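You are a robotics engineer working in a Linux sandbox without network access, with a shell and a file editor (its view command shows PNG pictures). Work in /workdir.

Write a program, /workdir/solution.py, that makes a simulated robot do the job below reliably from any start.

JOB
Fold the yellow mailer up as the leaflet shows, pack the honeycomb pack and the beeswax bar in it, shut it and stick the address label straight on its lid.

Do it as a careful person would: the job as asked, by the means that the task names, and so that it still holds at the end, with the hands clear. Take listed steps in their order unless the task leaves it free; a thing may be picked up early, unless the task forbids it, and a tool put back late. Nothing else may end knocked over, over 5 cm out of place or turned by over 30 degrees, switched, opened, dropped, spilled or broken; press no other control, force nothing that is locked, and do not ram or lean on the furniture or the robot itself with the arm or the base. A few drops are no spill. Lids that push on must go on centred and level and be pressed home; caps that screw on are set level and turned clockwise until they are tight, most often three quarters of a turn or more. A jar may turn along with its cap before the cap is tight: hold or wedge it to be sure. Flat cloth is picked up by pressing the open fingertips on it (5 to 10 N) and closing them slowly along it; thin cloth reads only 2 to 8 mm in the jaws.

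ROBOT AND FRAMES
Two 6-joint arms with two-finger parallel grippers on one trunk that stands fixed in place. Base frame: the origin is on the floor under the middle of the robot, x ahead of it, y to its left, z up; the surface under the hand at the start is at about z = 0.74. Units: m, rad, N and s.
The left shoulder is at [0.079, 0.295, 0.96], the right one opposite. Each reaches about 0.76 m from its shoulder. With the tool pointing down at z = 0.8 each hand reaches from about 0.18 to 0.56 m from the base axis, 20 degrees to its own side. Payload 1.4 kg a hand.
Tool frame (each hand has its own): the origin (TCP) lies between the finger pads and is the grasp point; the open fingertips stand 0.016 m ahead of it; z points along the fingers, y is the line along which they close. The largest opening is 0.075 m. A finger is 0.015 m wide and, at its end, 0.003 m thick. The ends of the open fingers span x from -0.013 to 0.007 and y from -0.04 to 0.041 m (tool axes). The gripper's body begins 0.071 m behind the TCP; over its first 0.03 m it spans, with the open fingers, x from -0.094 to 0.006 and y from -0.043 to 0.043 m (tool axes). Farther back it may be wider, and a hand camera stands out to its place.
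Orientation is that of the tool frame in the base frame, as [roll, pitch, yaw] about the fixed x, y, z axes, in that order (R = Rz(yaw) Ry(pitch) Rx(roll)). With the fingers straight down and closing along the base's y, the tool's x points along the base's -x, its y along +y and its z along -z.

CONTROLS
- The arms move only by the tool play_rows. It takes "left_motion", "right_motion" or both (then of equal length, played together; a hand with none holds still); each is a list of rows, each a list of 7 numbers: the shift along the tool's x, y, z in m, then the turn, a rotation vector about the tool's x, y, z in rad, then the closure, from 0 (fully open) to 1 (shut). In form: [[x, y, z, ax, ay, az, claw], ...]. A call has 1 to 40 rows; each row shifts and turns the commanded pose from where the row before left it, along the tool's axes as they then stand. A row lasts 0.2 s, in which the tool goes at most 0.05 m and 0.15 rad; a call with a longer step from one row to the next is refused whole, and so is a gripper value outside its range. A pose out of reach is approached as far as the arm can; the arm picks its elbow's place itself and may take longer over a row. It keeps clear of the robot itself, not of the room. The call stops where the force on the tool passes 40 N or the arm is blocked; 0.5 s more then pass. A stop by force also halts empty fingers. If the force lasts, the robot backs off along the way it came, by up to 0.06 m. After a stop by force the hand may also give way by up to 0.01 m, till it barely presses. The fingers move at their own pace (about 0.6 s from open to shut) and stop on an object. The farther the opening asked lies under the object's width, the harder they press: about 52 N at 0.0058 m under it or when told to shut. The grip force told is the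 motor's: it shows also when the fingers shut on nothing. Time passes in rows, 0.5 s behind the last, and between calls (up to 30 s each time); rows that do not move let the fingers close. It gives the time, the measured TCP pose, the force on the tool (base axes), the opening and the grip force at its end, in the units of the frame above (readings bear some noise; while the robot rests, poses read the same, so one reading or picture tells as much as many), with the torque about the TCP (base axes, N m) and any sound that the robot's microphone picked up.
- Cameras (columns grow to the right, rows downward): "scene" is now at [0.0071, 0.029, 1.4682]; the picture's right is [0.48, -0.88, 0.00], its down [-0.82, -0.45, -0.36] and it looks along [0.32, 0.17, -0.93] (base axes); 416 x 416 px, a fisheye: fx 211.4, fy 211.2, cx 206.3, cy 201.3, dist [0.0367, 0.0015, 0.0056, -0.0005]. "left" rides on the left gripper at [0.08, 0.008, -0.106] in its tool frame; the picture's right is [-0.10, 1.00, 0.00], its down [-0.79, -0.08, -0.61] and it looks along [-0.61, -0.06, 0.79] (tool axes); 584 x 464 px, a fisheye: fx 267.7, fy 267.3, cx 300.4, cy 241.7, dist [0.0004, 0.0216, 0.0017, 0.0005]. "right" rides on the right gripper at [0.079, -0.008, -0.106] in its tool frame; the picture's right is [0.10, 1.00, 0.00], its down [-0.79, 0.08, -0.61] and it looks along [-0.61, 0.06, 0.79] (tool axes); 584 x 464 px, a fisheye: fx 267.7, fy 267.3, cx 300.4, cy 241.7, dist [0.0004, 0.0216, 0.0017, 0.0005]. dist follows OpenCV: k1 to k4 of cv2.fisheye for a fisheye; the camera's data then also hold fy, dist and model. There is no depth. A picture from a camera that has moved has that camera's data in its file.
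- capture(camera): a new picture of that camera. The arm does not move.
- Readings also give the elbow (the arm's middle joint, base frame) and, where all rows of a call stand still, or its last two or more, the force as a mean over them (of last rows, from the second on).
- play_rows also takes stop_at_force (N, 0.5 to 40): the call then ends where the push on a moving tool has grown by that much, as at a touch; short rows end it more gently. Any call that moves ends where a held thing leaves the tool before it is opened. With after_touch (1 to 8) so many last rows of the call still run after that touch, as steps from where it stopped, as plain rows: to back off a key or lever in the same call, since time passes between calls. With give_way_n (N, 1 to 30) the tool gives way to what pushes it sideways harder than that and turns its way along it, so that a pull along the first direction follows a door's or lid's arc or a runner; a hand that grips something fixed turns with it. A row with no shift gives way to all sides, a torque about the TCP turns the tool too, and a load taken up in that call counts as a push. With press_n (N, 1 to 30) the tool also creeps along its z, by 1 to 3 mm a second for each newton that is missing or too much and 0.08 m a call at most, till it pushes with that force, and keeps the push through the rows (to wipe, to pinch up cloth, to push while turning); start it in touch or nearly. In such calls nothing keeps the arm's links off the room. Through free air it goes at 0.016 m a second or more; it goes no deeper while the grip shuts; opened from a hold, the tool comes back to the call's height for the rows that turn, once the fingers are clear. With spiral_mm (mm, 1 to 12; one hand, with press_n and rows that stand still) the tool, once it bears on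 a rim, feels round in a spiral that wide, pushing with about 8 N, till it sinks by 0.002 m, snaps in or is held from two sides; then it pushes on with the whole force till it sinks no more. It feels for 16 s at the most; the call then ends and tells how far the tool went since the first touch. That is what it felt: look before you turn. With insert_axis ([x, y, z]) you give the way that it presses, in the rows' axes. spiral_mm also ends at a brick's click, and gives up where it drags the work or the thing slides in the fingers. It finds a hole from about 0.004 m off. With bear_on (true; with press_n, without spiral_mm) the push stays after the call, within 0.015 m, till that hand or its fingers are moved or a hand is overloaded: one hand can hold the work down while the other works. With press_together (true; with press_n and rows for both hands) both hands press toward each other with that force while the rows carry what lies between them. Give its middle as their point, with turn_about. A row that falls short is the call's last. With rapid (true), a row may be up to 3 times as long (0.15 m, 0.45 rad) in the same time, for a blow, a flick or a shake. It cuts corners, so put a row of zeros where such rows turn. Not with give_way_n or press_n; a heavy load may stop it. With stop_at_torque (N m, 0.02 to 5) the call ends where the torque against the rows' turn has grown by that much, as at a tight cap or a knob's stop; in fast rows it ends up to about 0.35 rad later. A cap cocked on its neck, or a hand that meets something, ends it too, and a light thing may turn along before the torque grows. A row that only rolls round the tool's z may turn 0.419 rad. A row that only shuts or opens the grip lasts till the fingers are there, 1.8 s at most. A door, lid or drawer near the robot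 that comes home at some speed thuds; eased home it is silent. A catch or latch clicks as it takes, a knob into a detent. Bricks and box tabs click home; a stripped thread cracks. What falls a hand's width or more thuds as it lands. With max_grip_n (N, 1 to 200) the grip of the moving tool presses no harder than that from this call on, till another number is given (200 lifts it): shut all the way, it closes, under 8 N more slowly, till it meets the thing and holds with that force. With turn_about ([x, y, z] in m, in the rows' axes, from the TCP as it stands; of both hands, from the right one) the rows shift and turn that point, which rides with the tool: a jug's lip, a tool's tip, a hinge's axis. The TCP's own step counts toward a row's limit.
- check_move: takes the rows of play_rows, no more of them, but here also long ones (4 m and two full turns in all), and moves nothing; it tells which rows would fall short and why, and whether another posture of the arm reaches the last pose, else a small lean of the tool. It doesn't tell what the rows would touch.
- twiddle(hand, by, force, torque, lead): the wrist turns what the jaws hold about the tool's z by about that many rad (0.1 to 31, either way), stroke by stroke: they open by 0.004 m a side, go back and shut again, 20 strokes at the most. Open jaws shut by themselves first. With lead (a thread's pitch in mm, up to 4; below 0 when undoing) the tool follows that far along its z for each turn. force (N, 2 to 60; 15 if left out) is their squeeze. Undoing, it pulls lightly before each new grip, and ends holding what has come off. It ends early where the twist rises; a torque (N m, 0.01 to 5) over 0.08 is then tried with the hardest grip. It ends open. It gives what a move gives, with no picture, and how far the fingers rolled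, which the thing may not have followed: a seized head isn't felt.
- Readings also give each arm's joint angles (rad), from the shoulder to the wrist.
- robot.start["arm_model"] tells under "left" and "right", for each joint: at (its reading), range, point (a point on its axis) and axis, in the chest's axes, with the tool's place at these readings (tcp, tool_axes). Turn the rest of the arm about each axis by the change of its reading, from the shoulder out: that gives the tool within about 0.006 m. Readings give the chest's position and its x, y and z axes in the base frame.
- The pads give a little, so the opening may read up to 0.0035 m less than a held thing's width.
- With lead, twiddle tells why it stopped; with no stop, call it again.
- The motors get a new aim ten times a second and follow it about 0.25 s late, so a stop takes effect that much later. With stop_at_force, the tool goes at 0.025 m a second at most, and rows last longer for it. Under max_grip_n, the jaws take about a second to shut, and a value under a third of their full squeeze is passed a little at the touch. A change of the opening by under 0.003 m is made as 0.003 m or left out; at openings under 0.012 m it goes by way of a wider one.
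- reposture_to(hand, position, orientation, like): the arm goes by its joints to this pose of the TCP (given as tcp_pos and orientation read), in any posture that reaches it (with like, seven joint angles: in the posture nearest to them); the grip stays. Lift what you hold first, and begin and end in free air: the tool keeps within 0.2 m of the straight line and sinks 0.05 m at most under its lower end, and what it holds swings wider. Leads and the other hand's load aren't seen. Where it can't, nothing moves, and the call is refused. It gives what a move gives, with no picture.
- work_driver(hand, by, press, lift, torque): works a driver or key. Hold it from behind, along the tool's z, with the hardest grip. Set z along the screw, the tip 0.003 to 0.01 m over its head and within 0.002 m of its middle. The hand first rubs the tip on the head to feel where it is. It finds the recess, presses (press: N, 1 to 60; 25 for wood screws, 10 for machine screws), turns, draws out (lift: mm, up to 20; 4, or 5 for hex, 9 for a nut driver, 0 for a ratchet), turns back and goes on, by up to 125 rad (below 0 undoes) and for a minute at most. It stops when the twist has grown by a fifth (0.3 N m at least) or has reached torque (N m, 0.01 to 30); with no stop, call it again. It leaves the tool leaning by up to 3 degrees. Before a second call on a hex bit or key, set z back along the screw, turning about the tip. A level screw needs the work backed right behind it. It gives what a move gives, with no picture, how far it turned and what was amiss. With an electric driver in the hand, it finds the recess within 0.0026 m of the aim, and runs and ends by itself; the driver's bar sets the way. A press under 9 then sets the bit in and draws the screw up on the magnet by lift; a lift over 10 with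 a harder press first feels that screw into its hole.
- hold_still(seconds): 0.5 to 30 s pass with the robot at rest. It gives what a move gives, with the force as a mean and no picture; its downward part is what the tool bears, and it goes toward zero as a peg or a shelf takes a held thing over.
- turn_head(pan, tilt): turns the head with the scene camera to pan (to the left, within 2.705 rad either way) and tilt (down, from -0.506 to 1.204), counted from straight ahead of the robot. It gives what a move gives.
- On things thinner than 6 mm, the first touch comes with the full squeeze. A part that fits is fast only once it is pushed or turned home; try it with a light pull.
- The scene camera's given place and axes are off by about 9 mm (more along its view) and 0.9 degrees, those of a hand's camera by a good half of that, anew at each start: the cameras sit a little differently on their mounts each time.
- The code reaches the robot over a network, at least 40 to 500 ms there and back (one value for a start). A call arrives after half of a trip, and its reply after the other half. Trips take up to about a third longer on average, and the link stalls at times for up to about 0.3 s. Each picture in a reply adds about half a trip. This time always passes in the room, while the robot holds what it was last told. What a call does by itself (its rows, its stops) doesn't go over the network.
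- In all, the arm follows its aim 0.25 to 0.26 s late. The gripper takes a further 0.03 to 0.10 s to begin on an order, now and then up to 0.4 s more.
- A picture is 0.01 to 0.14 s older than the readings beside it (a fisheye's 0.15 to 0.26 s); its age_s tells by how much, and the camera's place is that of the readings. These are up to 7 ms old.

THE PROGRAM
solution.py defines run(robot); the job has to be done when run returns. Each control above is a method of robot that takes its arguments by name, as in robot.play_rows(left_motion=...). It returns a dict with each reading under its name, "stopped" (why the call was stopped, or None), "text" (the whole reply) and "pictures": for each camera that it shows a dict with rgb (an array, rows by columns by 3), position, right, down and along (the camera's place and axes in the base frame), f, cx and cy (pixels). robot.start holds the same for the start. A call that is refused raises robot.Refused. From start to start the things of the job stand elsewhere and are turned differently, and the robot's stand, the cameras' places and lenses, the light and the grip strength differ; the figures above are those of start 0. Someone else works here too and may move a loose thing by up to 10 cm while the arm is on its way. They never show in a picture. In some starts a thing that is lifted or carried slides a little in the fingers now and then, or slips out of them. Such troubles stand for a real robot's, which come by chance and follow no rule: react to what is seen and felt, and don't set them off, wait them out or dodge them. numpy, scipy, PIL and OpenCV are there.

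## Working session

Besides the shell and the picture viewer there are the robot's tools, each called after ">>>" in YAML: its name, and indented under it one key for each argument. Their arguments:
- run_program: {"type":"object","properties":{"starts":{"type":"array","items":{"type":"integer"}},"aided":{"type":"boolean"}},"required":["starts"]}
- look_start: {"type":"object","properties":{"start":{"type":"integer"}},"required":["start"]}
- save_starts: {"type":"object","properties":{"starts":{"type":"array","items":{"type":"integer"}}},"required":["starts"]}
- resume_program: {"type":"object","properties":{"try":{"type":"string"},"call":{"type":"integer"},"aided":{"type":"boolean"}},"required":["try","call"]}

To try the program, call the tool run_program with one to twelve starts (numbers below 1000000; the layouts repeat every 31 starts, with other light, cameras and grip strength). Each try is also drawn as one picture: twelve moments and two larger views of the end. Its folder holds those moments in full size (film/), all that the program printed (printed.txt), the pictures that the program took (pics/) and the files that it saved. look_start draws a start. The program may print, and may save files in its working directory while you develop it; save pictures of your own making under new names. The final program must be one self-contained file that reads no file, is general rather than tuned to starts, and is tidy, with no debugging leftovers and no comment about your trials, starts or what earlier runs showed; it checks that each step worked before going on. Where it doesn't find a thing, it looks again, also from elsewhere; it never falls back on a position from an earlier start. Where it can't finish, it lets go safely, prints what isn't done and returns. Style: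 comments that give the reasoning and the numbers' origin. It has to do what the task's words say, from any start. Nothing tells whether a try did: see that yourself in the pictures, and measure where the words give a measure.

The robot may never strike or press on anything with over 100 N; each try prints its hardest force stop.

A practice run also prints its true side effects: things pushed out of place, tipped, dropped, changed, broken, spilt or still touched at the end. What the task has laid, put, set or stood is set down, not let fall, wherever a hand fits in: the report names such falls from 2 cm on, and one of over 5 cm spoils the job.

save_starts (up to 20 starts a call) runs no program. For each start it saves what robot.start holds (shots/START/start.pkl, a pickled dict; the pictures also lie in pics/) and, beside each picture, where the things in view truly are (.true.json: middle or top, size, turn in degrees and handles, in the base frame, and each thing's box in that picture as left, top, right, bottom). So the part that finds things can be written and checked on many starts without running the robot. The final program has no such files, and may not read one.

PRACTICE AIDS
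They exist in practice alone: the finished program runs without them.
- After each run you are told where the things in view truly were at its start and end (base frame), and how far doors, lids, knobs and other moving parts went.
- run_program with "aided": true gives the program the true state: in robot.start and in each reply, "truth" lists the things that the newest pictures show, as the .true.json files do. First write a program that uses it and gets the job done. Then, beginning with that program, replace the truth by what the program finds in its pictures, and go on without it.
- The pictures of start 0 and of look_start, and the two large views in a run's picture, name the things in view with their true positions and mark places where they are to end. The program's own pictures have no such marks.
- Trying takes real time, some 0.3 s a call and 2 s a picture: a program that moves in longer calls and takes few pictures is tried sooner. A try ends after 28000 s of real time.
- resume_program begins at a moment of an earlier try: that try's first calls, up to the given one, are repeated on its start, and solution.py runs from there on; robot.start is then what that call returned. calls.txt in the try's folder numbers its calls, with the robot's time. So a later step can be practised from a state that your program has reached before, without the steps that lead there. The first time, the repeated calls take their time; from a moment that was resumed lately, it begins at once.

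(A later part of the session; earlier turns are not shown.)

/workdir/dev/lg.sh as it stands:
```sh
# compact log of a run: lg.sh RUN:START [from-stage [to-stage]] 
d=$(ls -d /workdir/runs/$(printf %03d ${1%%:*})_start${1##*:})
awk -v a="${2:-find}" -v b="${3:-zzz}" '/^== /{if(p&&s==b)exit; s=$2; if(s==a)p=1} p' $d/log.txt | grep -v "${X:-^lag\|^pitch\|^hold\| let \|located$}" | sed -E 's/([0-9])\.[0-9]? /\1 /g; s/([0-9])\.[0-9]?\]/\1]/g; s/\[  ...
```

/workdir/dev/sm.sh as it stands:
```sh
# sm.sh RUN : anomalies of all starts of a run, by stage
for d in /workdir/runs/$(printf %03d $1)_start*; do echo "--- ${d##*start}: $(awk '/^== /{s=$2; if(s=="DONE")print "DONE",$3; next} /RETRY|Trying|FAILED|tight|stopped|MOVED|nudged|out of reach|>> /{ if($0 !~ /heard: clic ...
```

>>> run_program:
  starts: [1010,1029,2000,2001,2002,2003,2004,2005,2006,2007]
  aided: true

```text
start 1010: the program ran to its end; ended at 1291 s after 569 calls; force stops 0; side effects: none; picture: runs/074_start1010/film.png
truly, at the start (base frame, m): yellow mailer middle [0.406, 0.16, 0.741], turned 176.0 degrees; honeycomb pack middle [0.415, 0.564, 0.753], turned 133.0 degrees; yellow mailer inside top [0.405, 0.156, 0.743], turned 176.0 degrees; beeswax bar middle [0.582, 0.432, 0.75], turned -21.0 degrees; address label middle [0.368, -0.269, 0.815], turned -56.0 degrees; yellow mailer right lid wing middle [0.286, -0.009, 0.741], turned to 0.0 degrees (shut 90.0, open 0.0); yellow mailer right back ear middle [0.279, 0.081, 0.741], turned to 0.0 degrees (shut 90.0, open 0.0); yellow mailer lid middle [0.395, -0.014, 0.741], turned to -0.0 degrees (shut 90.0, open 0.0); yellow mailer tuck flap middle [0.389, -0.097, 0.741], turned to -0.0 degrees (shut 90.0, open 0.0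); yellow mailer right front ear middle [0.29, 0.254, 0.741], turned to -0.0 degrees (shut 90.0, open 0.0); yellow mailer back wall middle [0.4, 0.072, 0.741], turned to -0.0 degrees (shut 90.0, open 0.0); yellow mailer right wall top middle [0.246, 0.17, 0.741], turned to -0.0 degrees (shut 90.0, open 0.0); yellow mailer right outer wall middle [0.278, 0.168, 0.741], turned to -0.0 degrees (shut 90.0, open 0.0); yellow mailer right inner wall middle [0.214, 0.172, 0.741], turned to -0.0 degrees (shut 90.0, open 0.0); yellow mailer front wall middle [0.411, 0.247, 0.741], turned to 0.0 degrees (shut 90.0, open 0.0); yellow mailer left lid wing middle [0.503, -0.022, 0.741], turned to 0.0 degrees (shut 90.0, open 0.0)
truly, at the end (base frame, m): yellow mailer middle [0.407, 0.062, 0.741], turned -48.0 degrees; address label middle [0.421, 0.047, 0.799], turned -48.0 degrees; label feeder middle [0.404, -0.245, 0.777], turned -56.0 degrees; yellow mailer left wall top middle [0.343, 0.133, 0.799], turned to 92.7 degrees (shut 90.0, open 0.0); fuel cartridge middle [0.48, -0.85, 0.805], turned -90.0 degrees; yellow mailer left outer wall middle [0.341, 0.135, 0.771], turned to 89.5 degrees (shut 90.0, open 0.0)
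truly, parts that move: yellow mailer right lid wing turns from 90 (shut) to 0 (open) degrees: 0 at the start, 0 to 166.1 on the way, 96.4 at the end; yellow mailer right back ear turns from 90 (shut) to 0 (open) degrees: 0 at the start, 0 to 154.6 on the way, 89.5 at the end; yellow mailer lid turns from 90 (shut) to 0 (open) degrees: -0 at the start, -1.5 to 91.2 on the way, 91.2 at the end; yellow mailer tuck flap turns from 90 (shut) to 0 (open) degrees: -0 at the start, -0.8 to 115.9 on the way, 88.4 at the end; yellow mailer right front ear turns from 90 (shut) to 0 (open) degrees: -0 at the start, -21.3 to 156 on the way, 89.5 at the end; yellow mailer back wall turns from 90 (shut) to 0 (open) degrees: -0 at the start, -0.3 to 91.3 on the way, 91.1 at the end; yellow mailer right wall top turns from 90 (shut) to 0 (open) degrees: -0 at the start, -0.8 to 99.4 on the way, 94.6 at the end; yellow mailer right outer wall turns from 90 (shut) to 0 (open) degrees: -0 at the start, -0 to 90.5 on the way, 89.6 at the end

start 1029: the program ran to its end; ended at 1296 s after 573 calls; force stops 0; side effects: none; picture: runs/074_start1029/film.png
truly, at the start (base frame, m): yellow mailer middle [0.455, 0.0, 0.741], turned 50.0 degrees; honeycomb pack middle [0.476, 0.297, 0.753], turned 178.0 degrees; yellow mailer inside top [0.452, 0.003, 0.743], turned 50.0 degrees; beeswax bar middle [0.348, 0.326, 0.75], turned -1.0 degrees; address label middle [0.408, -0.382, 0.815], turned -119.0 degrees; yellow mailer left inner wall middle [0.331, -0.146, 0.741], turned to 0.0 degrees (shut 90.0, open 0.0); yellow mailer left wall top middle [0.352, -0.122, 0.741], turned to 0.0 degrees (shut 90.0, open 0.0); yellow mailer left outer wall middle [0.373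, -0.097, 0.741], turned to -0.0 degrees (shut 90.0, open 0.0); yellow mailer left back ear middle [0.311, -0.036, 0.741], turned to 0.0 degrees (shut 90.0, open 0.0); yellow mailer left front ear middle [0.443, -0.148, 0.741], turned to -0.0 degrees (shut 90.0, open 0.0); yellow mailer left lid wing middle [0.251, 0.031, 0.741], turned to 0.0 degrees (shut 90.0, open 0.0); yellow mailer back wall middle [0.388, 0.057, 0.741], turned to -0.0 degrees (shut 90.0, open 0.0); yellow mailer front wall middle [0.522, -0.056, 0.741], turned to 0.0 degrees (shut 90.0, open 0.0); yellow mailer lid middle [0.322, 0.113, 0.741], turned to -0.0 degrees (shut 90.0, open 0.0); label feeder middle [0.445, -0.403, 0.777], turned -119.0 degrees; yellow mailer tuck flap middle [0.259, 0.167, 0.741], turned to -0.0 degrees (shut 90.0, open 0.0)
truly, at the end (base frame, m): yellow mailer middle [0.402, 0.06, 0.741], turned -48.0 degrees; address label middle [0.421, 0.041, 0.799], turned -49.0 degrees; label feeder middle [0.445, -0.403, 0.777], turned -119.0 degrees; suction nozzle middle [0.45, 0.816, 0.765], turned -90.0 degrees; yellow mailer left wall top middle [0.339, 0.132, 0.799], turned to 91.1 degrees (shut 90.0, open 0.0); yellow mailer left outer wall middle [0.336, 0.134, 0.771], turned to 89.5 degrees (shut 90.0, open 0.0)
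truly, parts that move: yellow mailer left inner wall turns from 90 (shut) to 0 (open) degrees: 0 at the start, 0 to 109.6 on the way, 88.2 at the end; yellow mailer left wall top turns from 90 (shut) to 0 (open) degrees: 0 at the start, 0 to 98.9 on the way, 91.1 at the end; yellow mailer left outer wall turns from 90 (shut) to 0 (open) degrees: -0 at the start, -0 to 90.4 on the way, 89.5 at the end; yellow mailer left back ear turns from 90 (shut) to 0 (open) degrees: 0 at the start, -0.1 to 150.4 on the way, 89.5 at the end; yellow mailer left front ear turns from 90 (shut) to 0 (open) degrees: -0 at the start, -25.5 to 155.6 on the way, 89.6 at the end; yellow mailer left lid wing turns from 90 (shut) to 0 (open) degrees: 0 at the start, 0 to 166.2 on the way, 96.4 at the end; yellow mailer back wall turns from 90 (shut) to 0 (open) degrees: -0 at the start, -0.5 to 91.3 on the way, 91.1 at the end; yellow mailer front wall turns from 90 (shut) to 0 (open) degrees: 0 at the start, 0 to 145.5 on the way, 89.3 at the end

start 2000: the program ran to its end; ended at 1366 s after 534 calls; force stops 0; side effects: none; picture: runs/074_start2000/film.png
truly, at the start (base frame, m): yellow mailer middle [0.417, 0.108, 0.741], turned -92.0 degrees; honeycomb pack middle [0.349, 0.468, 0.753], turned -18.0 degrees; yellow mailer inside top [0.421, 0.108, 0.743], turned -92.0 degrees; beeswax bar middle [0.59, 0.345, 0.75], turned -79.0 degrees; address label middle [0.539, -0.226, 0.815], turned -103.0 degrees; yellow mailer right front ear middle [0.325, -0.009, 0.741], turned to -0.0 degrees (shut 90.0, open 0.0); yellow mailer front wall middle [0.329, 0.112, 0.741], turned to 0.0 degrees (shut 90.0, open 0.0); yellow mailer right outer wall middle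 [0.411, -0.019, 0.741], turned to -0.0 degrees (shut 90.0, open 0.0); yellow mailer right wall top middle [0.41, -0.051, 0.741], turned to 0.0 degrees (shut 90.0, open 0.0); yellow mailer right inner wall middle [0.408, -0.083, 0.741], turned to 0.0 degrees (shut 90.0, open 0.0); yellow mailer right back ear middle [0.498, -0.016, 0.741], turned to 0.0 degrees (shut 90.0, open 0.0); yellow mailer left front ear middle [0.335, 0.233, 0.741], turned to -0.0 degrees (shut 90.0, open 0.0); yellow mailer back wall middle [0.505, 0.104, 0.741], turned to -0.0 degrees (shut 90.0, open 0.0); yellow mailer left outer wall middle [0.422, 0.236, 0.741], turned to -0.0 degrees (shut 90.0, open 0.0); yellow mailer left wall top middle [0.424, 0.268, 0.741], turned to 0.0 degrees (shut 90.0, open 0.0); yellow mailer right lid wing middle [0.587, -0.008, 0.741], turned to 0.0 degrees (shut 90.0, open 0.0)
truly, at the end (base frame, m): yellow mailer middle [0.391, 0.062, 0.741], turned -48.0 degrees; address label middle [0.412, 0.046, 0.799], turned -49.0 degrees; yellow mailer left wall top middle [0.328, 0.133, 0.799], turned to 92.9 degrees (shut 90.0, open 0.0); yellow mailer left outer wall middle [0.326, 0.136, 0.771], turned to 89.5 degrees (shut 90.0, open 0.0)
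truly, parts that move: yellow mailer right front ear turns from 90 (shut) to 0 (open) degrees: -0 at the start, -28 to 154.8 on the way, 89.6 at the end; yellow mailer front wall turns from 90 (shut) to 0 (open) degrees: 0 at the start, 0 to 147 on the way, 89.3 at the end; yellow mailer right outer wall turns from 90 (shut) to 0 (open) degrees: -0 at the start, -0 to 90.4 on the way, 89.5 at the end; yellow mailer right wall top turns from 90 (shut) to 0 (open) degrees: 0 at the start, 0 to 99.4 on the way, 93.7 at the end; yellow mailer right inner wall turns from 90 (shut) to 0 (open) degrees: 0 at the start, 0 to 107.8 on the way, 85.6 at the end; yellow mailer right back ear turns from 90 (shut) to 0 (open) degrees: 0 at the start, 0 to 151.5 on the way, 89.5 at the end; yellow mailer left front ear turns from 90 (shut) to 0 (open) degrees: -0 at the start, -28 to 154.7 on the way, 89.6 at the end; yellow mailer back wall turns from 90 (shut) to 0 (open) degrees: -0 at the start, -2.3 to 91.3 on the way, 91.1 at the end

start 2001: the program ran to its end; ended at 1424 s after 560 calls; force stops 0; side effects: none; picture: runs/074_start2001/film.png
truly, at the start (base frame, m): yellow mailer middle [0.388, -0.061, 0.741], turned -41.0 degrees; honeycomb pack middle [0.314, 0.279, 0.753], turned -92.0 degrees; yellow mailer inside top [0.391, -0.058, 0.743], turned -41.0 degrees; beeswax bar middle [0.346, 0.413, 0.75], turned 11.0 degrees; address label middle [0.496, -0.329, 0.815], turned -62.0 degrees; yellow mailer front wall middle [0.331, -0.127, 0.741], turned to 0.0 degrees (shut 90.0, open 0.0); yellow mailer left front ear middle [0.24, -0.047, 0.741], turned to -0.0 degrees (shut 90.0, open 0.0); yellow mailer left outer wall middle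 [0.293, 0.023, 0.741], turned to -0.0 degrees (shut 90.0, open 0.0); yellow mailer left wall top middle [0.268, 0.044, 0.741], turned to 0.0 degrees (shut 90.0, open 0.0); yellow mailer right front ear middle [0.422, -0.206, 0.741], turned to -0.0 degrees (shut 90.0, open 0.0); yellow mailer back wall middle [0.447, 0.005, 0.741], turned to -0.0 degrees (shut 90.0, open 0.0); yellow mailer right outer wall middle [0.484, -0.146, 0.741], turned to -0.0 degrees (shut 90.0, open 0.0); yellow mailer left inner wall middle [0.244, 0.065, 0.741], turned to 0.0 degrees (shut 90.0, open 0.0); yellow mailer left back ear middle [0.355, 0.084, 0.741], turned to 0.0 degrees (shut 90.0, open 0.0); yellow mailer right wall top middle [0.509, -0.167, 0.741], turned to 0.0 degrees (shut 90.0, open 0.0); yellow mailer right back ear middle [0.537, -0.076, 0.741], turned to 0.0 degrees (shut 90.0, open 0.0)
truly, at the end (base frame, m): yellow mailer middle [0.39, 0.07, 0.741], turned -47.0 degrees; address label middle [0.407, 0.053, 0.799], turned -49.0 degrees; label feeder middle [0.534, -0.309, 0.777], turned -62.0 degrees; yellow mailer left wall top middle [0.325, 0.139, 0.799], turned to 90.8 degrees (shut 90.0, open 0.0); yellow mailer left outer wall middle [0.323, 0.142, 0.771], turned to 89.5 degrees (shut 90.0, open 0.0)
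truly, parts that move: yellow mailer front wall turns from 90 (shut) to 0 (open) degrees: 0 at the start, 0 to 147.3 on the way, 89.3 at the end; yellow mailer left front ear turns from 90 (shut) to 0 (open) degrees: -0 at the start, -29.4 to 156.4 on the way, 89.7 at the end; yellow mailer left outer wall turns from 90 (shut) to 0 (open) degrees: -0 at the start, -0.1 to 90.4 on the way, 89.5 at the end; yellow mailer left wall top turns from 90 (shut) to 0 (open) degrees: 0 at the start, -0.2 to 99.3 on the way, 90.8 at the end; yellow mailer right front ear turns from 90 (shut) to 0 (open) degrees: -0 at the start, -29.4 to 155.5 on the way, 89.7 at the end; yellow mailer back wall turns from 90 (shut) to 0 (open) degrees: -0 at the start, -0 to 91.3 on the way, 91.1 at the end; yellow mailer right outer wall turns from 90 (shut) to 0 (open) degrees: -0 at the start, -0 to 90.5 on the way, 89.5 at the end; yellow mailer left inner wall turns from 90 (shut) to 0 (open) degrees: 0 at the start, 0 to 109.9 on the way, 88.5 at the end

start 2002: the program ran to its end; ended at 1248 s after 577 calls; force stops 0; side effects: none; picture: runs/074_start2002/film.png
truly, at the start (base frame, m): yellow mailer middle [0.406, 0.16, 0.741], turned 176.0 degrees; honeycomb pack middle [0.415, 0.564, 0.753], turned 133.0 degrees; yellow mailer inside top [0.405, 0.156, 0.743], turned 176.0 degrees; beeswax bar middle [0.582, 0.432, 0.75], turned -21.0 degrees; address label middle [0.368, -0.269, 0.815], turned -56.0 degrees; yellow mailer right lid wing middle [0.286, -0.009, 0.741], turned to 0.0 degrees (shut 90.0, open 0.0); yellow mailer right back ear middle [0.279, 0.081, 0.741], turned to 0.0 degrees (shut 90.0, open 0.0); yellow mailer lid middle [0.395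, -0.014, 0.741], turned to -0.0 degrees (shut 90.0, open 0.0); yellow mailer back wall middle [0.4, 0.072, 0.741], turned to -0.0 degrees (shut 90.0, open 0.0); yellow mailer right front ear middle [0.29, 0.254, 0.741], turned to -0.0 degrees (shut 90.0, open 0.0); yellow mailer right outer wall middle [0.278, 0.168, 0.741], turned to -0.0 degrees (shut 90.0, open 0.0); yellow mailer right wall top middle [0.246, 0.17, 0.741], turned to -0.0 degrees (shut 90.0, open 0.0); yellow mailer tuck flap middle [0.389, -0.097, 0.741], turned to -0.0 degrees (shut 90.0, open 0.0); yellow mailer right inner wall middle [0.214, 0.172, 0.741], turned to -0.0 degrees (shut 90.0, open 0.0); yellow mailer front wall middle [0.411, 0.247, 0.741], turned to 0.0 degrees (shut 90.0, open 0.0); yellow mailer left lid wing middle [0.503, -0.022, 0.741], turned to 0.0 degrees (shut 90.0, open 0.0)
truly, at the end (base frame, m): yellow mailer middle [0.408, 0.065, 0.741], turned -48.0 degrees; address label middle [0.422, 0.05, 0.799], turned -49.0 degrees; label feeder middle [0.404, -0.245, 0.777], turned -56.0 degrees; yellow mailer left wall top middle [0.345, 0.137, 0.8], turned to 88.9 degrees (shut 90.0, open 0.0); fuel cartridge middle [0.48, -0.85, 0.805], turned -90.0 degrees; yellow mailer left outer wall middle [0.343, 0.139, 0.771], turned to 89.5 degrees (shut 90.0, open 0.0)
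truly, parts that move: yellow mailer right lid wing turns from 90 (shut) to 0 (open) degrees: 0 at the start, 0 to 166.6 on the way, 96.4 at the end; yellow mailer right back ear turns from 90 (shut) to 0 (open) degrees: 0 at the start, 0 to 153.2 on the way, 89.5 at the end; yellow mailer lid turns from 90 (shut) to 0 (open) degrees: -0 at the start, -0.9 to 91.2 on the way, 91.2 at the end; yellow mailer back wall turns from 90 (shut) to 0 (open) degrees: -0 at the start, -0.6 to 91.3 on the way, 91.1 at the end; yellow mailer right front ear turns from 90 (shut) to 0 (open) degrees: -0 at the start, -24.6 to 155.1 on the way, 89.5 at the end; yellow mailer right outer wall turns from 90 (shut) to 0 (open) degrees: -0 at the start, -0 to 90.4 on the way, 89.5 at the end; yellow mailer right wall top turns from 90 (shut) to 0 (open) degrees: -0 at the start, -0 to 99.4 on the way, 93.3 at the end; yellow mailer tuck flap turns from 90 (shut) to 0 (open) degrees: -0 at the start, -0.4 to 121 on the way, 88.3 at the end

start 2003: the program ran to its end; ended at 1131 s after 530 calls; force stops 0; side effects: none; picture: runs/074_start2003/film.png
truly, at the start (base frame, m): yellow mailer middle [0.447, -0.003, 0.741], turned -122.0 degrees; honeycomb pack middle [0.397, 0.328, 0.753], turned -115.0 degrees; yellow mailer inside top [0.45, -0.005, 0.743], turned -122.0 degrees; beeswax bar middle [0.617, 0.235, 0.75], turned 161.0 degrees; address label middle [0.382, -0.352, 0.815], turned -81.0 degrees; yellow mailer right wall top middle [0.362, -0.138, 0.741], turned to 0.0 degrees (shut 90.0, open 0.0); yellow mailer right front ear middle [0.309, -0.06, 0.741], turned to -0.0 degrees (shut 90.0, open 0.0); yellow mailer right inner wall middle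 [0.346, -0.166, 0.741], turned to 0.0 degrees (shut 90.0, open 0.0); yellow mailer right outer wall middle [0.379, -0.111, 0.741], turned to -0.0 degrees (shut 90.0, open 0.0); yellow mailer front wall middle [0.372, 0.044, 0.741], turned to 0.0 degrees (shut 90.0, open 0.0); yellow mailer left front ear middle [0.437, 0.146, 0.741], turned to -0.0 degrees (shut 90.0, open 0.0); yellow mailer right back ear middle [0.457, -0.151, 0.741], turned to 0.0 degrees (shut 90.0, open 0.0); yellow mailer left outer wall middle [0.514, 0.106, 0.741], turned to -0.0 degrees (shut 90.0, open 0.0); yellow mailer back wall middle [0.522, -0.049, 0.741], turned to -0.0 degrees (shut 90.0, open 0.0); yellow mailer left wall top middle [0.531, 0.133, 0.741], turned to 0.0 degrees (shut 90.0, open 0.0); label feeder middle [0.424, -0.345, 0.777], turned -81.0 degrees
truly, at the end (base frame, m): yellow mailer middle [0.388, 0.061, 0.741], turned -49.0 degrees; address label middle [0.405, 0.042, 0.799], turned -50.0 degrees; label feeder middle [0.424, -0.345, 0.777], turned -81.0 degrees; yellow mailer left wall top middle [0.326, 0.133, 0.799], turned to 92.4 degrees (shut 90.0, open 0.0); yellow mailer left outer wall middle [0.324, 0.136, 0.771], turned to 89.5 degrees (shut 90.0, open 0.0)
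truly, parts that move: yellow mailer right wall top turns from 90 (shut) to 0 (open) degrees: 0 at the start, 0 to 99.3 on the way, 93.8 at the end; yellow mailer right front ear turns from 90 (shut) to 0 (open) degrees: -0 at the start, -26 to 155.7 on the way, 89.6 at the end; yellow mailer right inner wall turns from 90 (shut) to 0 (open) degrees: 0 at the start, 0 to 107 on the way, 85.5 at the end; yellow mailer right outer wall turns from 90 (shut) to 0 (open) degrees: -0 at the start, -0 to 90.5 on the way, 89.5 at the end; yellow mailer front wall turns from 90 (shut) to 0 (open) degrees: 0 at the start, 0 to 145.7 on the way, 89.3 at the end; yellow mailer left front ear turns from 90 (shut) to 0 (open) degrees: -0 at the start, -26 to 155.3 on the way, 89.6 at the end; yellow mailer right back ear turns from 90 (shut) to 0 (open) degrees: 0 at the start, 0 to 152.1 on the way, 89.5 at the end; yellow mailer left outer wall turns from 90 (shut) to 0 (open) degrees: -0 at the start, -0 to 90.4 on the way, 89.5 at the end

start 2004: the program ran to its end; ended at 1367 s after 594 calls; force stops 0; side effects: none; picture: runs/074_start2004/film.png
truly, at the start (base frame, m): yellow mailer middle [0.507, 0.085, 0.741], turned 99.0 degrees; honeycomb pack middle [0.49, 0.371, 0.753], turned -87.0 degrees; yellow mailer inside top [0.503, 0.085, 0.743], turned 99.0 degrees; beeswax bar middle [0.36, 0.342, 0.75], turned -29.0 degrees; address label middle [0.471, -0.224, 0.815], turned -101.0 degrees; yellow mailer left lid wing middle [0.35, -0.048, 0.741], turned to 0.0 degrees (shut 90.0, open 0.0); yellow mailer tuck flap middle [0.253, 0.046, 0.741], turned to -0.0 degrees (shut 90.0, open 0.0); yellow mailer right lid wing middle [0.317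, 0.166, 0.741], turned to 0.0 degrees (shut 90.0, open 0.0); yellow mailer right back ear middle [0.403, 0.192, 0.741], turned to 0.0 degrees (shut 90.0, open 0.0); yellow mailer lid middle [0.334, 0.059, 0.741], turned to -0.0 degrees (shut 90.0, open 0.0); yellow mailer right inner wall middle [0.478, 0.275, 0.741], turned to 0.0 degrees (shut 90.0, open 0.0); yellow mailer left back ear middle [0.439, -0.048, 0.741], turned to 0.0 degrees (shut 90.0, open 0.0); yellow mailer right wall top middle [0.483, 0.243, 0.741], turned to 0.0 degrees (shut 90.0, open 0.0); yellow mailer right outer wall middle [0.488, 0.211, 0.741], turned to -0.0 degrees (shut 90.0, open 0.0); yellow mailer back wall middle [0.42, 0.072, 0.741], turned to -0.0 degrees (shut 90.0, open 0.0); yellow mailer left outer wall middle [0.526, -0.041, 0.741], turned to -0.0 degrees (shut 90.0, open 0.0)
truly, at the end (base frame, m): yellow mailer middle [0.397, 0.067, 0.741], turned -49.0 degrees; address label middle [0.414, 0.049, 0.799], turned -49.0 degrees; yellow mailer left wall top middle [0.334, 0.138, 0.799], turned to 90.7 degrees (shut 90.0, open 0.0); yellow mailer left outer wall middle [0.332, 0.141, 0.771], turned to 89.5 degrees (shut 90.0, open 0.0)
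truly, parts that move: yellow mailer left lid wing turns from 90 (shut) to 0 (open) degrees: 0 at the start, 0 to 164.2 on the way, 95.5 at the end; yellow mailer tuck flap turns from 90 (shut) to 0 (open) degrees: -0 at the start, -0.1 to 120.6 on the way, 88.6 at the end; yellow mailer right lid wing turns from 90 (shut) to 0 (open) degrees: 0 at the start, 0 to 164.9 on the way, 95.8 at the end; yellow mailer right back ear turns from 90 (shut) to 0 (open) degrees: 0 at the start, 0 to 150.7 on the way, 89.5 at the end; yellow mailer lid turns from 90 (shut) to 0 (open) degrees: -0 at the start, -0.8 to 91.3 on the way, 91.2 at the end; yellow mailer right inner wall turns from 90 (shut) to 0 (open) degrees: 0 at the start, -0.6 to 109.1 on the way, 86.5 at the end; yellow mailer left back ear turns from 90 (shut) to 0 (open) degrees: 0 at the start, 0 to 150.4 on the way, 89.5 at the end; yellow mailer right wall top turns from 90 (shut) to 0 (open) degrees: 0 at the start, -0.7 to 98.6 on the way, 92.8 at the end

start 2005: the program ran to its end; ended at 1217 s after 552 calls; force stops 0; side effects: none; picture: runs/074_start2005/film.png
truly, at the start (base frame, m): yellow mailer middle [0.435, -0.075, 0.741], turned -101.0 degrees; honeycomb pack middle [0.483, 0.292, 0.753], turned -90.0 degrees; yellow mailer inside top [0.438, -0.076, 0.743], turned -101.0 degrees; beeswax bar middle [0.278, 0.114, 0.75], turned -138.0 degrees; address label middle [0.519, -0.328, 0.815], turned -96.0 degrees; yellow mailer right front ear middle [0.327, -0.178, 0.741], turned to -0.0 degrees (shut 90.0, open 0.0); yellow mailer right outer wall middle [0.411, -0.2, 0.741], turned to -0.0 degrees (shut 90.0, open 0.0); yellow mailer left front ear middle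 [0.371, 0.06, 0.741], turned to -0.0 degrees (shut 90.0, open 0.0); yellow mailer right wall top middle [0.405, -0.232, 0.741], turned to 0.0 degrees (shut 90.0, open 0.0); yellow mailer right inner wall middle [0.399, -0.263, 0.741], turned to 0.0 degrees (shut 90.0, open 0.0); yellow mailer front wall middle [0.348, -0.059, 0.741], turned to 0.0 degrees (shut 90.0, open 0.0); yellow mailer right back ear middle [0.498, -0.21, 0.741], turned to 0.0 degrees (shut 90.0, open 0.0); yellow mailer left wall top middle [0.464, 0.082, 0.741], turned to 0.0 degrees (shut 90.0, open 0.0); yellow mailer left outer wall middle [0.458, 0.05, 0.741], turned to -0.0 degrees (shut 90.0, open 0.0); yellow mailer left inner wall middle [0.47, 0.113, 0.741], turned to 0.0 degrees (shut 90.0, open 0.0); yellow mailer back wall middle [0.521, -0.091, 0.741], turned to -0.0 degrees (shut 90.0, open 0.0)
truly, at the end (base frame, m): yellow mailer middle [0.388, 0.076, 0.741], turned -46.0 degrees; address label middle [0.403, 0.062, 0.799], turned -45.0 degrees; suction nozzle middle [0.4, 0.816, 0.765], turned -90.0 degrees; label feeder middle [0.562, -0.332, 0.777], turned -96.0 degrees; yellow mailer left wall top middle [0.322, 0.144, 0.799], turned to 91.0 degrees (shut 90.0, open 0.0); yellow mailer left outer wall middle [0.319, 0.146, 0.771], turned to 89.5 degrees (shut 90.0, open 0.0)
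truly, parts that move: yellow mailer right front ear turns from 90 (shut) to 0 (open) degrees: -0 at the start, -19.5 to 155.4 on the way, 89.6 at the end; yellow mailer right outer wall turns from 90 (shut) to 0 (open) degrees: -0 at the start, -0 to 90.5 on the way, 89.5 at the end; yellow mailer left front ear turns from 90 (shut) to 0 (open) degrees: -0 at the start, -19.5 to 155.2 on the way, 89.6 at the end; yellow mailer right wall top turns from 90 (shut) to 0 (open) degrees: 0 at the start, -0.7 to 99.2 on the way, 90.2 at the end; yellow mailer right inner wall turns from 90 (shut) to 0 (open) degrees: 0 at the start, -0.6 to 110.6 on the way, 89.1 at the end; yellow mailer front wall turns from 90 (shut) to 0 (open) degrees: 0 at the start, 0 to 143.3 on the way, 89.3 at the end; yellow mailer right back ear turns from 90 (shut) to 0 (open) degrees: 0 at the start, 0 to 154.6 on the way, 89.5 at the end; yellow mailer left wall top turns from 90 (shut) to 0 (open) degrees: 0 at the start, -0.2 to 98.8 on the way, 91 at the end

start 2006: the program ran to its end; ended at 1427 s after 580 calls; force stops 0; side effects: none; picture: runs/074_start2006/film.png
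truly, at the start (base frame, m): yellow mailer middle [0.352, 0.092, 0.741], turned -83.0 degrees; honeycomb pack middle [0.294, 0.4, 0.753], turned -153.0 degrees; yellow mailer inside top [0.356, 0.092, 0.743], turned -83.0 degrees; beeswax bar middle [0.447, 0.405, 0.75], turned 180.0 degrees; address label middle [0.337, -0.225, 0.815], turned -120.0 degrees; yellow mailer right front ear middle [0.28, -0.039, 0.741], turned to -0.0 degrees (shut 90.0, open 0.0); yellow mailer left inner wall middle [0.33, 0.282, 0.741], turned to 0.0 degrees (shut 90.0, open 0.0); yellow mailer left wall top middle [0.334, 0.25, 0.741], turned to 0.0 degrees (shut 90.0, open 0.0); yellow mailer front wall middle [0.265, 0.082, 0.741], turned to 0.0 degrees (shut 90.0, open 0.0); yellow mailer left front ear middle [0.252, 0.202, 0.741], turned to -0.0 degrees (shut 90.0, open 0.0); yellow mailer left outer wall middle [0.337, 0.218, 0.741], turned to -0.0 degrees (shut 90.0, open 0.0); yellow mailer right outer wall middle [0.366, -0.035, 0.741], turned to -0.0 degrees (shut 90.0, open 0.0); yellow mailer right wall top middle [0.37, -0.067, 0.741], turned to 0.0 degrees (shut 90.0, open 0.0); yellow mailer right inner wall middle [0.374, -0.099, 0.741], turned to 0.0 degrees (shut 90.0, open 0.0); yellow mailer left back ear middle [0.424, 0.222, 0.741], turned to 0.0 degrees (shut 90.0, open 0.0); yellow mailer right back ear middle [0.452, -0.019, 0.741], turned to 0.0 degrees (shut 90.0, open 0.0)
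truly, at the end (base frame, m): yellow mailer middle [0.397, 0.067, 0.741], turned -47.0 degrees; address label middle [0.415, 0.049, 0.799], turned -48.0 degrees; label feeder middle [0.374, -0.247, 0.777], turned -120.0 degrees; fuel cartridge middle [0.43, -0.85, 0.805], turned -90.0 degrees; yellow mailer left wall top middle [0.333, 0.138, 0.8], turned to 90.0 degrees (shut 90.0, open 0.0); yellow mailer left outer wall middle [0.33, 0.14, 0.771], turned to 89.5 degrees (shut 90.0, open 0.0)
truly, parts that move: yellow mailer right front ear turns from 90 (shut) to 0 (open) degrees: -0 at the start, -22.8 to 156.6 on the way, 89.6 at the end; yellow mailer left inner wall turns from 90 (shut) to 0 (open) degrees: 0 at the start, 0 to 107.3 on the way, 89.2 at the end; yellow mailer left wall top turns from 90 (shut) to 0 (open) degrees: 0 at the start, -0.2 to 99 on the way, 90 at the end; yellow mailer front wall turns from 90 (shut) to 0 (open) degrees: 0 at the start, 0 to 144.5 on the way, 89.3 at the end; yellow mailer left front ear turns from 90 (shut) to 0 (open) degrees: -0 at the start, -22.8 to 154.9 on the way, 89.6 at the end; yellow mailer left outer wall turns from 90 (shut) to 0 (open) degrees: -0 at the start, -0 to 90.4 on the way, 89.5 at the end; yellow mailer right outer wall turns from 90 (shut) to 0 (open) degrees: -0 at the start, -0 to 90.4 on the way, 89.5 at the end; yellow mailer right wall top turns from 90 (shut) to 0 (open) degrees: 0 at the start, -0.8 to 98.9 on the way, 93.9 at the end

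start 2007: the program ran to its end; ended at 1161 s after 537 calls; force stops 0; side effects: none; picture: runs/074_start2007/film.png
truly, at the start (base frame, m): yellow mailer middle [0.359, -0.012, 0.741], turned -89.0 degrees; honeycomb pack middle [0.346, 0.441, 0.753], turned -119.0 degrees; yellow mailer inside top [0.363, -0.011, 0.743], turned -89.0 degrees; beeswax bar middle [0.333, 0.31, 0.75], turned 158.0 degrees; address label middle [0.385, -0.329, 0.815], turned -125.0 degrees; yellow mailer left inner wall middle [0.357, 0.18, 0.741], turned to 0.0 degrees (shut 90.0, open 0.0); yellow mailer right outer wall middle [0.36, -0.139, 0.741], turned to -0.0 degrees (shut 90.0, open 0.0); yellow mailer right front ear middle [0.274, -0.133, 0.741], turned to -0.0 degrees (shut 90.0, open 0.0); yellow mailer left wall top middle [0.358, 0.148, 0.741], turned to 0.0 degrees (shut 90.0, open 0.0); yellow mailer right wall top middle [0.361, -0.171, 0.741], turned to 0.0 degrees (shut 90.0, open 0.0); yellow mailer front wall middle [0.271, -0.012, 0.741], turned to 0.0 degrees (shut 90.0, open 0.0); yellow mailer left outer wall middle [0.358, 0.116, 0.741], turned to -0.0 degrees (shut 90.0, open 0.0); yellow mailer right inner wall middle [0.361, -0.203, 0.741], turned to 0.0 degrees (shut 90.0, open 0.0); yellow mailer left front ear middle [0.271, 0.109, 0.741], turned to -0.0 degrees (shut 90.0, open 0.0); yellow mailer right back ear middle [0.447, -0.132, 0.741], turned to 0.0 degrees (shut 90.0, open 0.0); yellow mailer back wall middle [0.447, -0.011, 0.741], turned to -0.0 degrees (shut 90.0, open 0.0)
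truly, at the end (base frame, m): yellow mailer middle [0.39, 0.072, 0.741], turned -48.0 degrees; address label middle [0.406, 0.056, 0.799], turned -49.0 degrees; label feeder middle [0.421, -0.353, 0.777], turned -125.0 degrees; yellow mailer left wall top middle [0.326, 0.142, 0.799], turned to 90.7 degrees (shut 90.0, open 0.0); suction nozzle middle [0.4, 0.866, 0.765], turned -90.0 degrees; yellow mailer left outer wall middle [0.324, 0.145, 0.771], turned to 89.5 degrees (shut 90.0, open 0.0)
truly, parts that move: yellow mailer left inner wall turns from 90 (shut) to 0 (open) degrees: 0 at the start, 0 to 112.1 on the way, 88.6 at the end; yellow mailer right outer wall turns from 90 (shut) to 0 (open) degrees: -0 at the start, -0.1 to 90.5 on the way, 89.5 at the end; yellow mailer right front ear turns from 90 (shut) to 0 (open) degrees: -0 at the start, -23 to 155.5 on the way, 89.6 at the end; yellow mailer left wall top turns from 90 (shut) to 0 (open) degrees: 0 at the start, 0 to 99.1 on the way, 90.7 at the end; yellow mailer right wall top turns from 90 (shut) to 0 (open) degrees: 0 at the start, 0 to 99.4 on the way, 93 at the end; yellow mailer front wall turns from 90 (shut) to 0 (open) degrees: 0 at the start, 0 to 144.6 on the way, 89.3 at the end; yellow mailer left outer wall turns from 90 (shut) to 0 (open) degrees: -0 at the start, -0 to 90.4 on the way, 89.5 at the end; yellow mailer right inner wall turns from 90 (shut) to 0 (open) degrees: 0 at the start, 0 to 102.8 on the way, 86.2 at the end
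```

```bash
cd /workdir/dev; W=90 ./sm.sh 74 2>&1 | sed 's/rfe:tight left 0.[0-9]*;//' | cut -c1-800; cat /workdir/runs/074*/log.txt | grep "^lag" | awk '{print int($2)}' | sort -n | uniq -c | tr '\n' ';'; grep -c "anchor refused" /workdir/runs/074*/log.txt | grep -v :0
```

```text
--- 1010: tuck:Trying bad rims;close:RETRY a finger has slipped off the box ();DONE 1290.4;
--- 1029: rr:stopped: None ['right hand out of reach, : row 10 (row 10: the arm would meet the other;pack:tight left 0.72;tuck:Trying bad rims;close:RETRY a finger has slipped off the box ();DONE 1295.3;
--- 2000: pack:tight left 0.3;pack: MOVED bar [0.5851, 0.3496, 0.75] -78.4 -> [0.4791, 0.3476, 0.75] -78.4 0;pack:266 nudged l:[-267.6 75.8 44.6] lag[ 2.2 -1.2 -0.4] F[-0.9 0.2 -3.1] w0.0 g41 M(-1,-1;tuck:Trying bad rims;close:RETRY a finger has slipped off the box ();DONE 1365.5;
--- 2001: tuck:Trying bad rims;DONE 1423.5;
--- 2002: lr:Trying a spoilt lock;lr:RETRY None {'back': 46, 'left outer': 52, 'left top': 42, 'left inner': 66};lr:Trying a displaced box;DONE 1247.9;
--- 2003: pack:tight left 0.62;tuck:Trying bad rims;close:RETRY a finger has slipped off the box ();DONE 1130.9;
--- 2004: bring:stopped: None ["left hand out of reach, : row 1 (row 1: the arm would meet the robot;bring:stopped: None ["left hand out of reach, : row 2 (row 2: the arm would meet the robot;bring:tight travel left -0.64 -0.57;bring:RETRY a hand does not get there ();front:tight left 0.8;lr:Trying a spoilt lock;DONE 1366.7;
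--- 2005: tuck:Trying bad rims;DONE 1216.4;
--- 2006: seat:Trying to sync left;pack:tight left 0.3;pack:Trying to sync left;pack:tight left 0.67;tuck:Trying bad rims;DONE 1426.2;
--- 2007: lr:Trying a spoilt lock;lr:RETRY None {'back': 46, 'left outer': 52, 'left top': 42, 'left inner': 66};lr:Trying a displaced box;pack:tight left 0.77;DONE 1160.5;
     82 0;    399 1;    446 2;    261 3;     74 4;     37 5;      7 6;      4 7;      1 8;      1 9;      1 11;
```

```bash
cd /workdir/dev; ls; grep -n "SPOIL" *.py; wc -l p_*.py; cat final.py
```

```text
alldry.sh
base0.py
cal0.py
cal1.py
dry.py
dry2.py
dry3.py
dry4.py
e.py
e_label_exp.py
e_main.py
e_stages.py
e_survey.py
final.py
fit0.py
kfit.py
kfit2.py
last.sh
lg.sh
lib.py
mk.py
mk.sh
old
p_box.py
p_core.py
p_job.py
p_plan.py
p_run.py
p_see.py
p_work.py
sm.sh
stubs.py
t_back.py
t_body.py
t_cal.py
t_crack.py
t_crack2.py
t_edge.py
t_front.py
t_gap.py
t_gap2.py
t_held.py
t_held2.py
t_hold.py
t_in.py
t_in2.py
t_in3.py
t_in4.py
t_label.py
t_label2.py
t_lay.py
t_lies.py
t_pack.py
t_pack2.py
t_peel.py
t_pin.py
t_pitch.py
t_plan.py
t_reach.py
t_recurl.py
t_roll.py
t_roll2.py
t_roll3.py
t_roll4.py
t_self.py
t_station.py
t_white.py
t_wing.py
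util.py
v.png
view.py
wrap.py
x_dev.py
x_dev.py:68:    hit=SPOIL and n<=3 and kind(job)%2==0 and side=='left'
x_dev.py:71:SPOIL=True
x_dev.py:75:    if 0 and SPOIL and kind(job)==2 and back>81: back,pitch=81,pitch-(back-81)
x_dev.py:80:    if SPOIL and 'x' not in job.stations:
x_dev.py:83:    if SPOIL and kind(job)%2 and not hasattr(job,'rimmed'):
   133 p_box.py
   373 p_core.py
  1075 p_job.py
   112 p_plan.py
    14 p_run.py
   265 p_see.py
   379 p_work.py
  2351 total
"""final.py : write the finished solution.py"""
import re,os,ast
os.chdir('/workdir/dev')
src=''.join(open(f).read() for f in('p_core.py','p_box.py','p_see.py','p_plan.py','p_work.py','p_job.py','p_run.py'))
out=[]
for l in src.split('\n'):
    if l.endswith('# dev'): continue
    out.append(re.sub(r'#final ','',l))
src='\n'.join(out);tree=ast.parse(src)
open('../solution.py','w').write(src)
defs={}
for n in ast.walk(tree):
    if isinstance(n,(ast.FunctionDef,ast.ClassDef)): defs[n.name]=n.lineno
    elif isinstance(n,ast.Name) and isinstance(n.ctx,ast.Store): defs[n.id]=n.lineno
    elif isinstance(n,ast.Attribute) and isinstance(n.ctx,ast.Store): defs[n.attr]=n.lineno
    elif isinstance(n,ast.arg): defs[n.arg]=n.lineno
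    elif isinstance(n,ast.alias): defs[n.name]=n.lineno
used={n.id for n in ast.walk(tree) if isinstance(n,ast.Name) and isinstance(n.ctx,ast.Load)}|{n.attr for n in ast.walk(tree) if isinstance(n,ast.Attribute) and isinstance(n.ctx,ast.Load)}
print('unused',{k:v for k,v in defs.items() if k not in used})
# locals that are set and never read
for f in ast.walk(tree):
    if isinstance(f,ast.FunctionDef):
        st={n.id for n in ast.walk(f) if isinstance(n,ast.Name) and isinstance(n.ctx,ast.Store)}|{a.arg for a in f.args.args}
        ld={n.id for n in ast.walk(f) if isinstance(n,ast.Name) and isinstance(n.ctx,ast.Load)}
        if st-ld-{'_','self'}: print(f.name,st-ld-{'_','self'})
import builtins
known=set(defs)|set(dir(builtins))|{'np','trouble','upset'}
print('undefined',{n.id for n in ast.walk(tree) if isinstance(n,ast.Name)}-known)
print('self.* unset',{n.attr for n in ast.walk(tree) if isinstance(n,ast.Attribute) and isinstance(n.value,ast.Name) and n.value.id=='self'}-set(defs))
L=[len(l) for l in out];print(len(out),'lines; over',{k:sum(x>k for x in L) for k in(110,120,130,140,150)})
```

```bash
cd /workdir/dev; ./lg.sh 74:2003 tuck close | cut -c1-220 | head -120
```

```text
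== tuck 837 384 877
Trying bad rims
294 touch r:[106 2 51] lag[0 -2 -1] F[0 -0 2] w0 g42 M(-1,-1,-0)
295 press r:[138 -12 19] lag[32 -17 -28] F[0 -3 0] w0 g42 M(-1,-1,0)
296 more r:[156 -20 9] lag[50 -25 -38] F[-0 2 -1] w0 g42 M(-1,-1,0)
300 touch r:[103 3 50] lag[0 -2 -1] F[0 -0 1] w0 g42 M(-1,-1,-0)
301 press r:[135 -12 19] lag[33 -17 -28] F[-0 0 -0] w0 g42 M(-1,-1,0)
302 more r:[152 -21 9] lag[50 -26 -38] F[0 0 0] w0 g43 M(-1,-1,0)
306 touch r:[87 2 56] lag[-2 -2 4] F[2 -0 9] w0 g42 M(-2,-1,0)
307 press r:[91 0 52] lag[0 -4 -3] F[2 -0 21] w0 g42 M(-2,-1,0) Rt=94 Ri=86
310 pinched l:[-44 58 205] lag[0 -0 0] F[-0 0 1] w2 g59 M(-2,-1,0)
311 tuck 76 l:[-45 29 182] lag[0 0 0] F[-2 -1 3] w2 g59 M(-2,-1,0) lid=-2 tuck=78
 look (394,69,-91) err(-0.1,2.2,-0.2) found0.88 moved(-2,-1,0)
318 done M(0,-2,0) tuck=43
== close 901 416 948
321 touch r:[87 3 55] lag[-2 -1 3] F[0 -0 4] w0 g42 M(-1,-2,0)
322 press r:[90 1 48] lag[-0 -3 -4] F[-0 1 18] w0 g42 M(-1,-2,0)
close (-5, 25)
325 lead (26, 85) 0 felt 89 l:[-5 -24 149] lag[-0 3 -0] F[-0 2 4] r:[89 2 48] lag[-0 -2 -4] F[-2 0 15] w0 g41 M(-1,-2,0) back=91 lid=22 tuck=92
326 lead (27, 92) -2 felt 93 l:[-5 -26 143] lag[-0 3 -0] F[1 1 6] r:[89 2 48] lag[-0 -2 -4] F[-1 -0 16] w0 g41 M(-1,-2,0) lid=24 tuck=96
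327 lead (28, 99) -3 felt 97 l:[-6 -26 138] lag[-1 3 0] F[0 -1 7] r:[89 2 48] lag[-0 -2 -4] F[-1 0 16] w0 g41 M(-1,-2,0) lid=26 tuck=100
328 lead (29, 105) -3 felt 103 l:[-6 -26 133] lag[-1 2 0] F[-1 -2 5] r:[89 2 48] lag[-0 -2 -4] F[-0 0 16] w0 g42 M(-1,-2,0) lid=28 tuck=106
336 soft l:[-6 -30 71] lag[-1 -1 -0] F[-1 0 6] M(-0,-2,0) lid=80 tuck=59 Rw=116
341 lead (49.199999999999996, 68) 0 felt 74 l:[-3 -58 118] lag[1 4 0] F[-0 -0 1] r:[90 2 47] lag[-0 -2 -4] F[-2 0 16] w0 g41 M(-0,-2,0) Rw=121
342 lead (50, 80) -3 felt 88 l:[-2 -53 110] lag[2 9 1] F[-0 -0 1] r:[90 2 47] lag[-0 -2 -4] F[-1 -0 16] w0 g42 M(-0,-2,0)
343 lead (51, 92) -6 felt 100 l:[-2 -47 103] lag[2 13 2] F[0 -0 1] r:[90 2 47] lag[-0 -2 -4] F[-1 1 16] w0 g42 M(-0,-2,0)
344 lead (52, 105) -11 felt 111 l:[-2 -41 97] lag[2 16 3] F[-0 -3 -0] r:[90 2 47] lag[-0 -2 -4] F[-2 0 16] w0 g42 M(-0,-2,0)
 look (394,69,-91) err(1.5,1.2,0.6) found0.86 moved(0,-2,0)
RETRY a finger has slipped off the box ()
351 touch r:[88 1 56] lag[-1 -3 4] F[3 -1 10] w0 g42 M(-2,-1,-0) lid=49 Rw=96
352 press r:[91 -1 52] lag[1 -6 -2] F[3 -0 23] w0 g42 M(-2,-1,-0)
close (-5, 25)
355 lead (49.199999999999996, 68) 0 felt 69 l:[-4 -61 117] lag[0 1 -0] F[-0 -0 2] r:[91 -1 52] lag[1 -6 -2] F[3 0 23] w0 g42 M(-2,-1,-0) lid=50 tuck=65
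356 lead (50, 80) -1 felt 79 l:[-5 -59 108] lag[-0 0 -0] F[0 -3 2] r:[91 -1 52] lag[1 -6 -2] F[3 0 22] w0 g42 M(-2,-1,-0) lid=52 tuck=76
357 lead (51, 92) -1 felt 92 l:[-5 -54 99] lag[-0 0 -1] F[1 -1 2] w71 g1 r:[91 -1 52] lag[1 -6 -2] F[3 0 23] w0 g42 M(-2,-1,-0) lid=55 tuck=90
358 lead (52, 105) -1 felt 104 l:[-6 -48 93] lag[-1 0 -1] F[-0 -6 1] w71 g2 r:[91 -1 52] lag[1 -6 -2] F[2 -0 23] w0 g42 M(-2,-1,-0) back=89 lid=57 tuck=103
359 lead (53, 113) -0 felt 111 l:[-6 -44 89] lag[-1 -1 -1] F[-2 -7 2] w72 g2 r:[91 -1 52] lag[1 -6 -2] F[2 -0 23] w0 g42 M(-2,-1,-0) lid=59 tuck=110
360 lead (55, 117) 1 felt 115 l:[-6 -43 85] lag[-1 -1 -1] F[0 -2 3] w72 g2 r:[91 -1 52] lag[1 -6 -2] F[2 -0 23] w0 g42 M(-2,-1,-0) lid=61 tuck=116
361 lead (60, 118) 1 felt 117 l:[-6 -43 78] lag[-1 -1 0] F[-0 -4 3] w72 g2 r:[91 -1 52] lag[1 -6 -2] F[2 -0 23] w0 g42 M(-2,-1,-0) lid=65 tuck=119
362 lead (65, 119) 1 felt 119 l:[-6 -42 69] lag[-1 -0 0] F[-0 -4 4] w72 g2 r:[91 -1 52] lag[1 -6 -2] F[2 1 22] w0 g42 M(-2,-1,-0) lid=70 tuck=121
363 lead (69, 119) 1 felt 118 l:[-6 -43 62] lag[-1 -0 0] F[0 -4 3] w72 g3 r:[91 -1 52] lag[1 -6 -2] F[3 -0 23] w0 g42 M(-2,-1,-0) lid=74
364 cupped l:[-6 -38 62] lag[-1 4 0] F[-1 -2 4] w56 g8 M(-2,1,-1) back=86 tuck=123 Lt=93
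365 down l:[-4 8 66] lag[0 5 0] F[1 1 2] w71 g1 M(-2,1,-1) back=91 lid=78 tuck=99
368 home l:[-7 -1 56] lag[-2 -0 -4] F[1 2 6] w71 g1 M(-5,-5,-1) lid=91 tuck=89
shut? 326.33084 120.24567
 look (390,73,-92) err(1.3,2.7,0.1) found0.81 moved(-2,-2,-0)
371 done M(-1,-3,-0)
```

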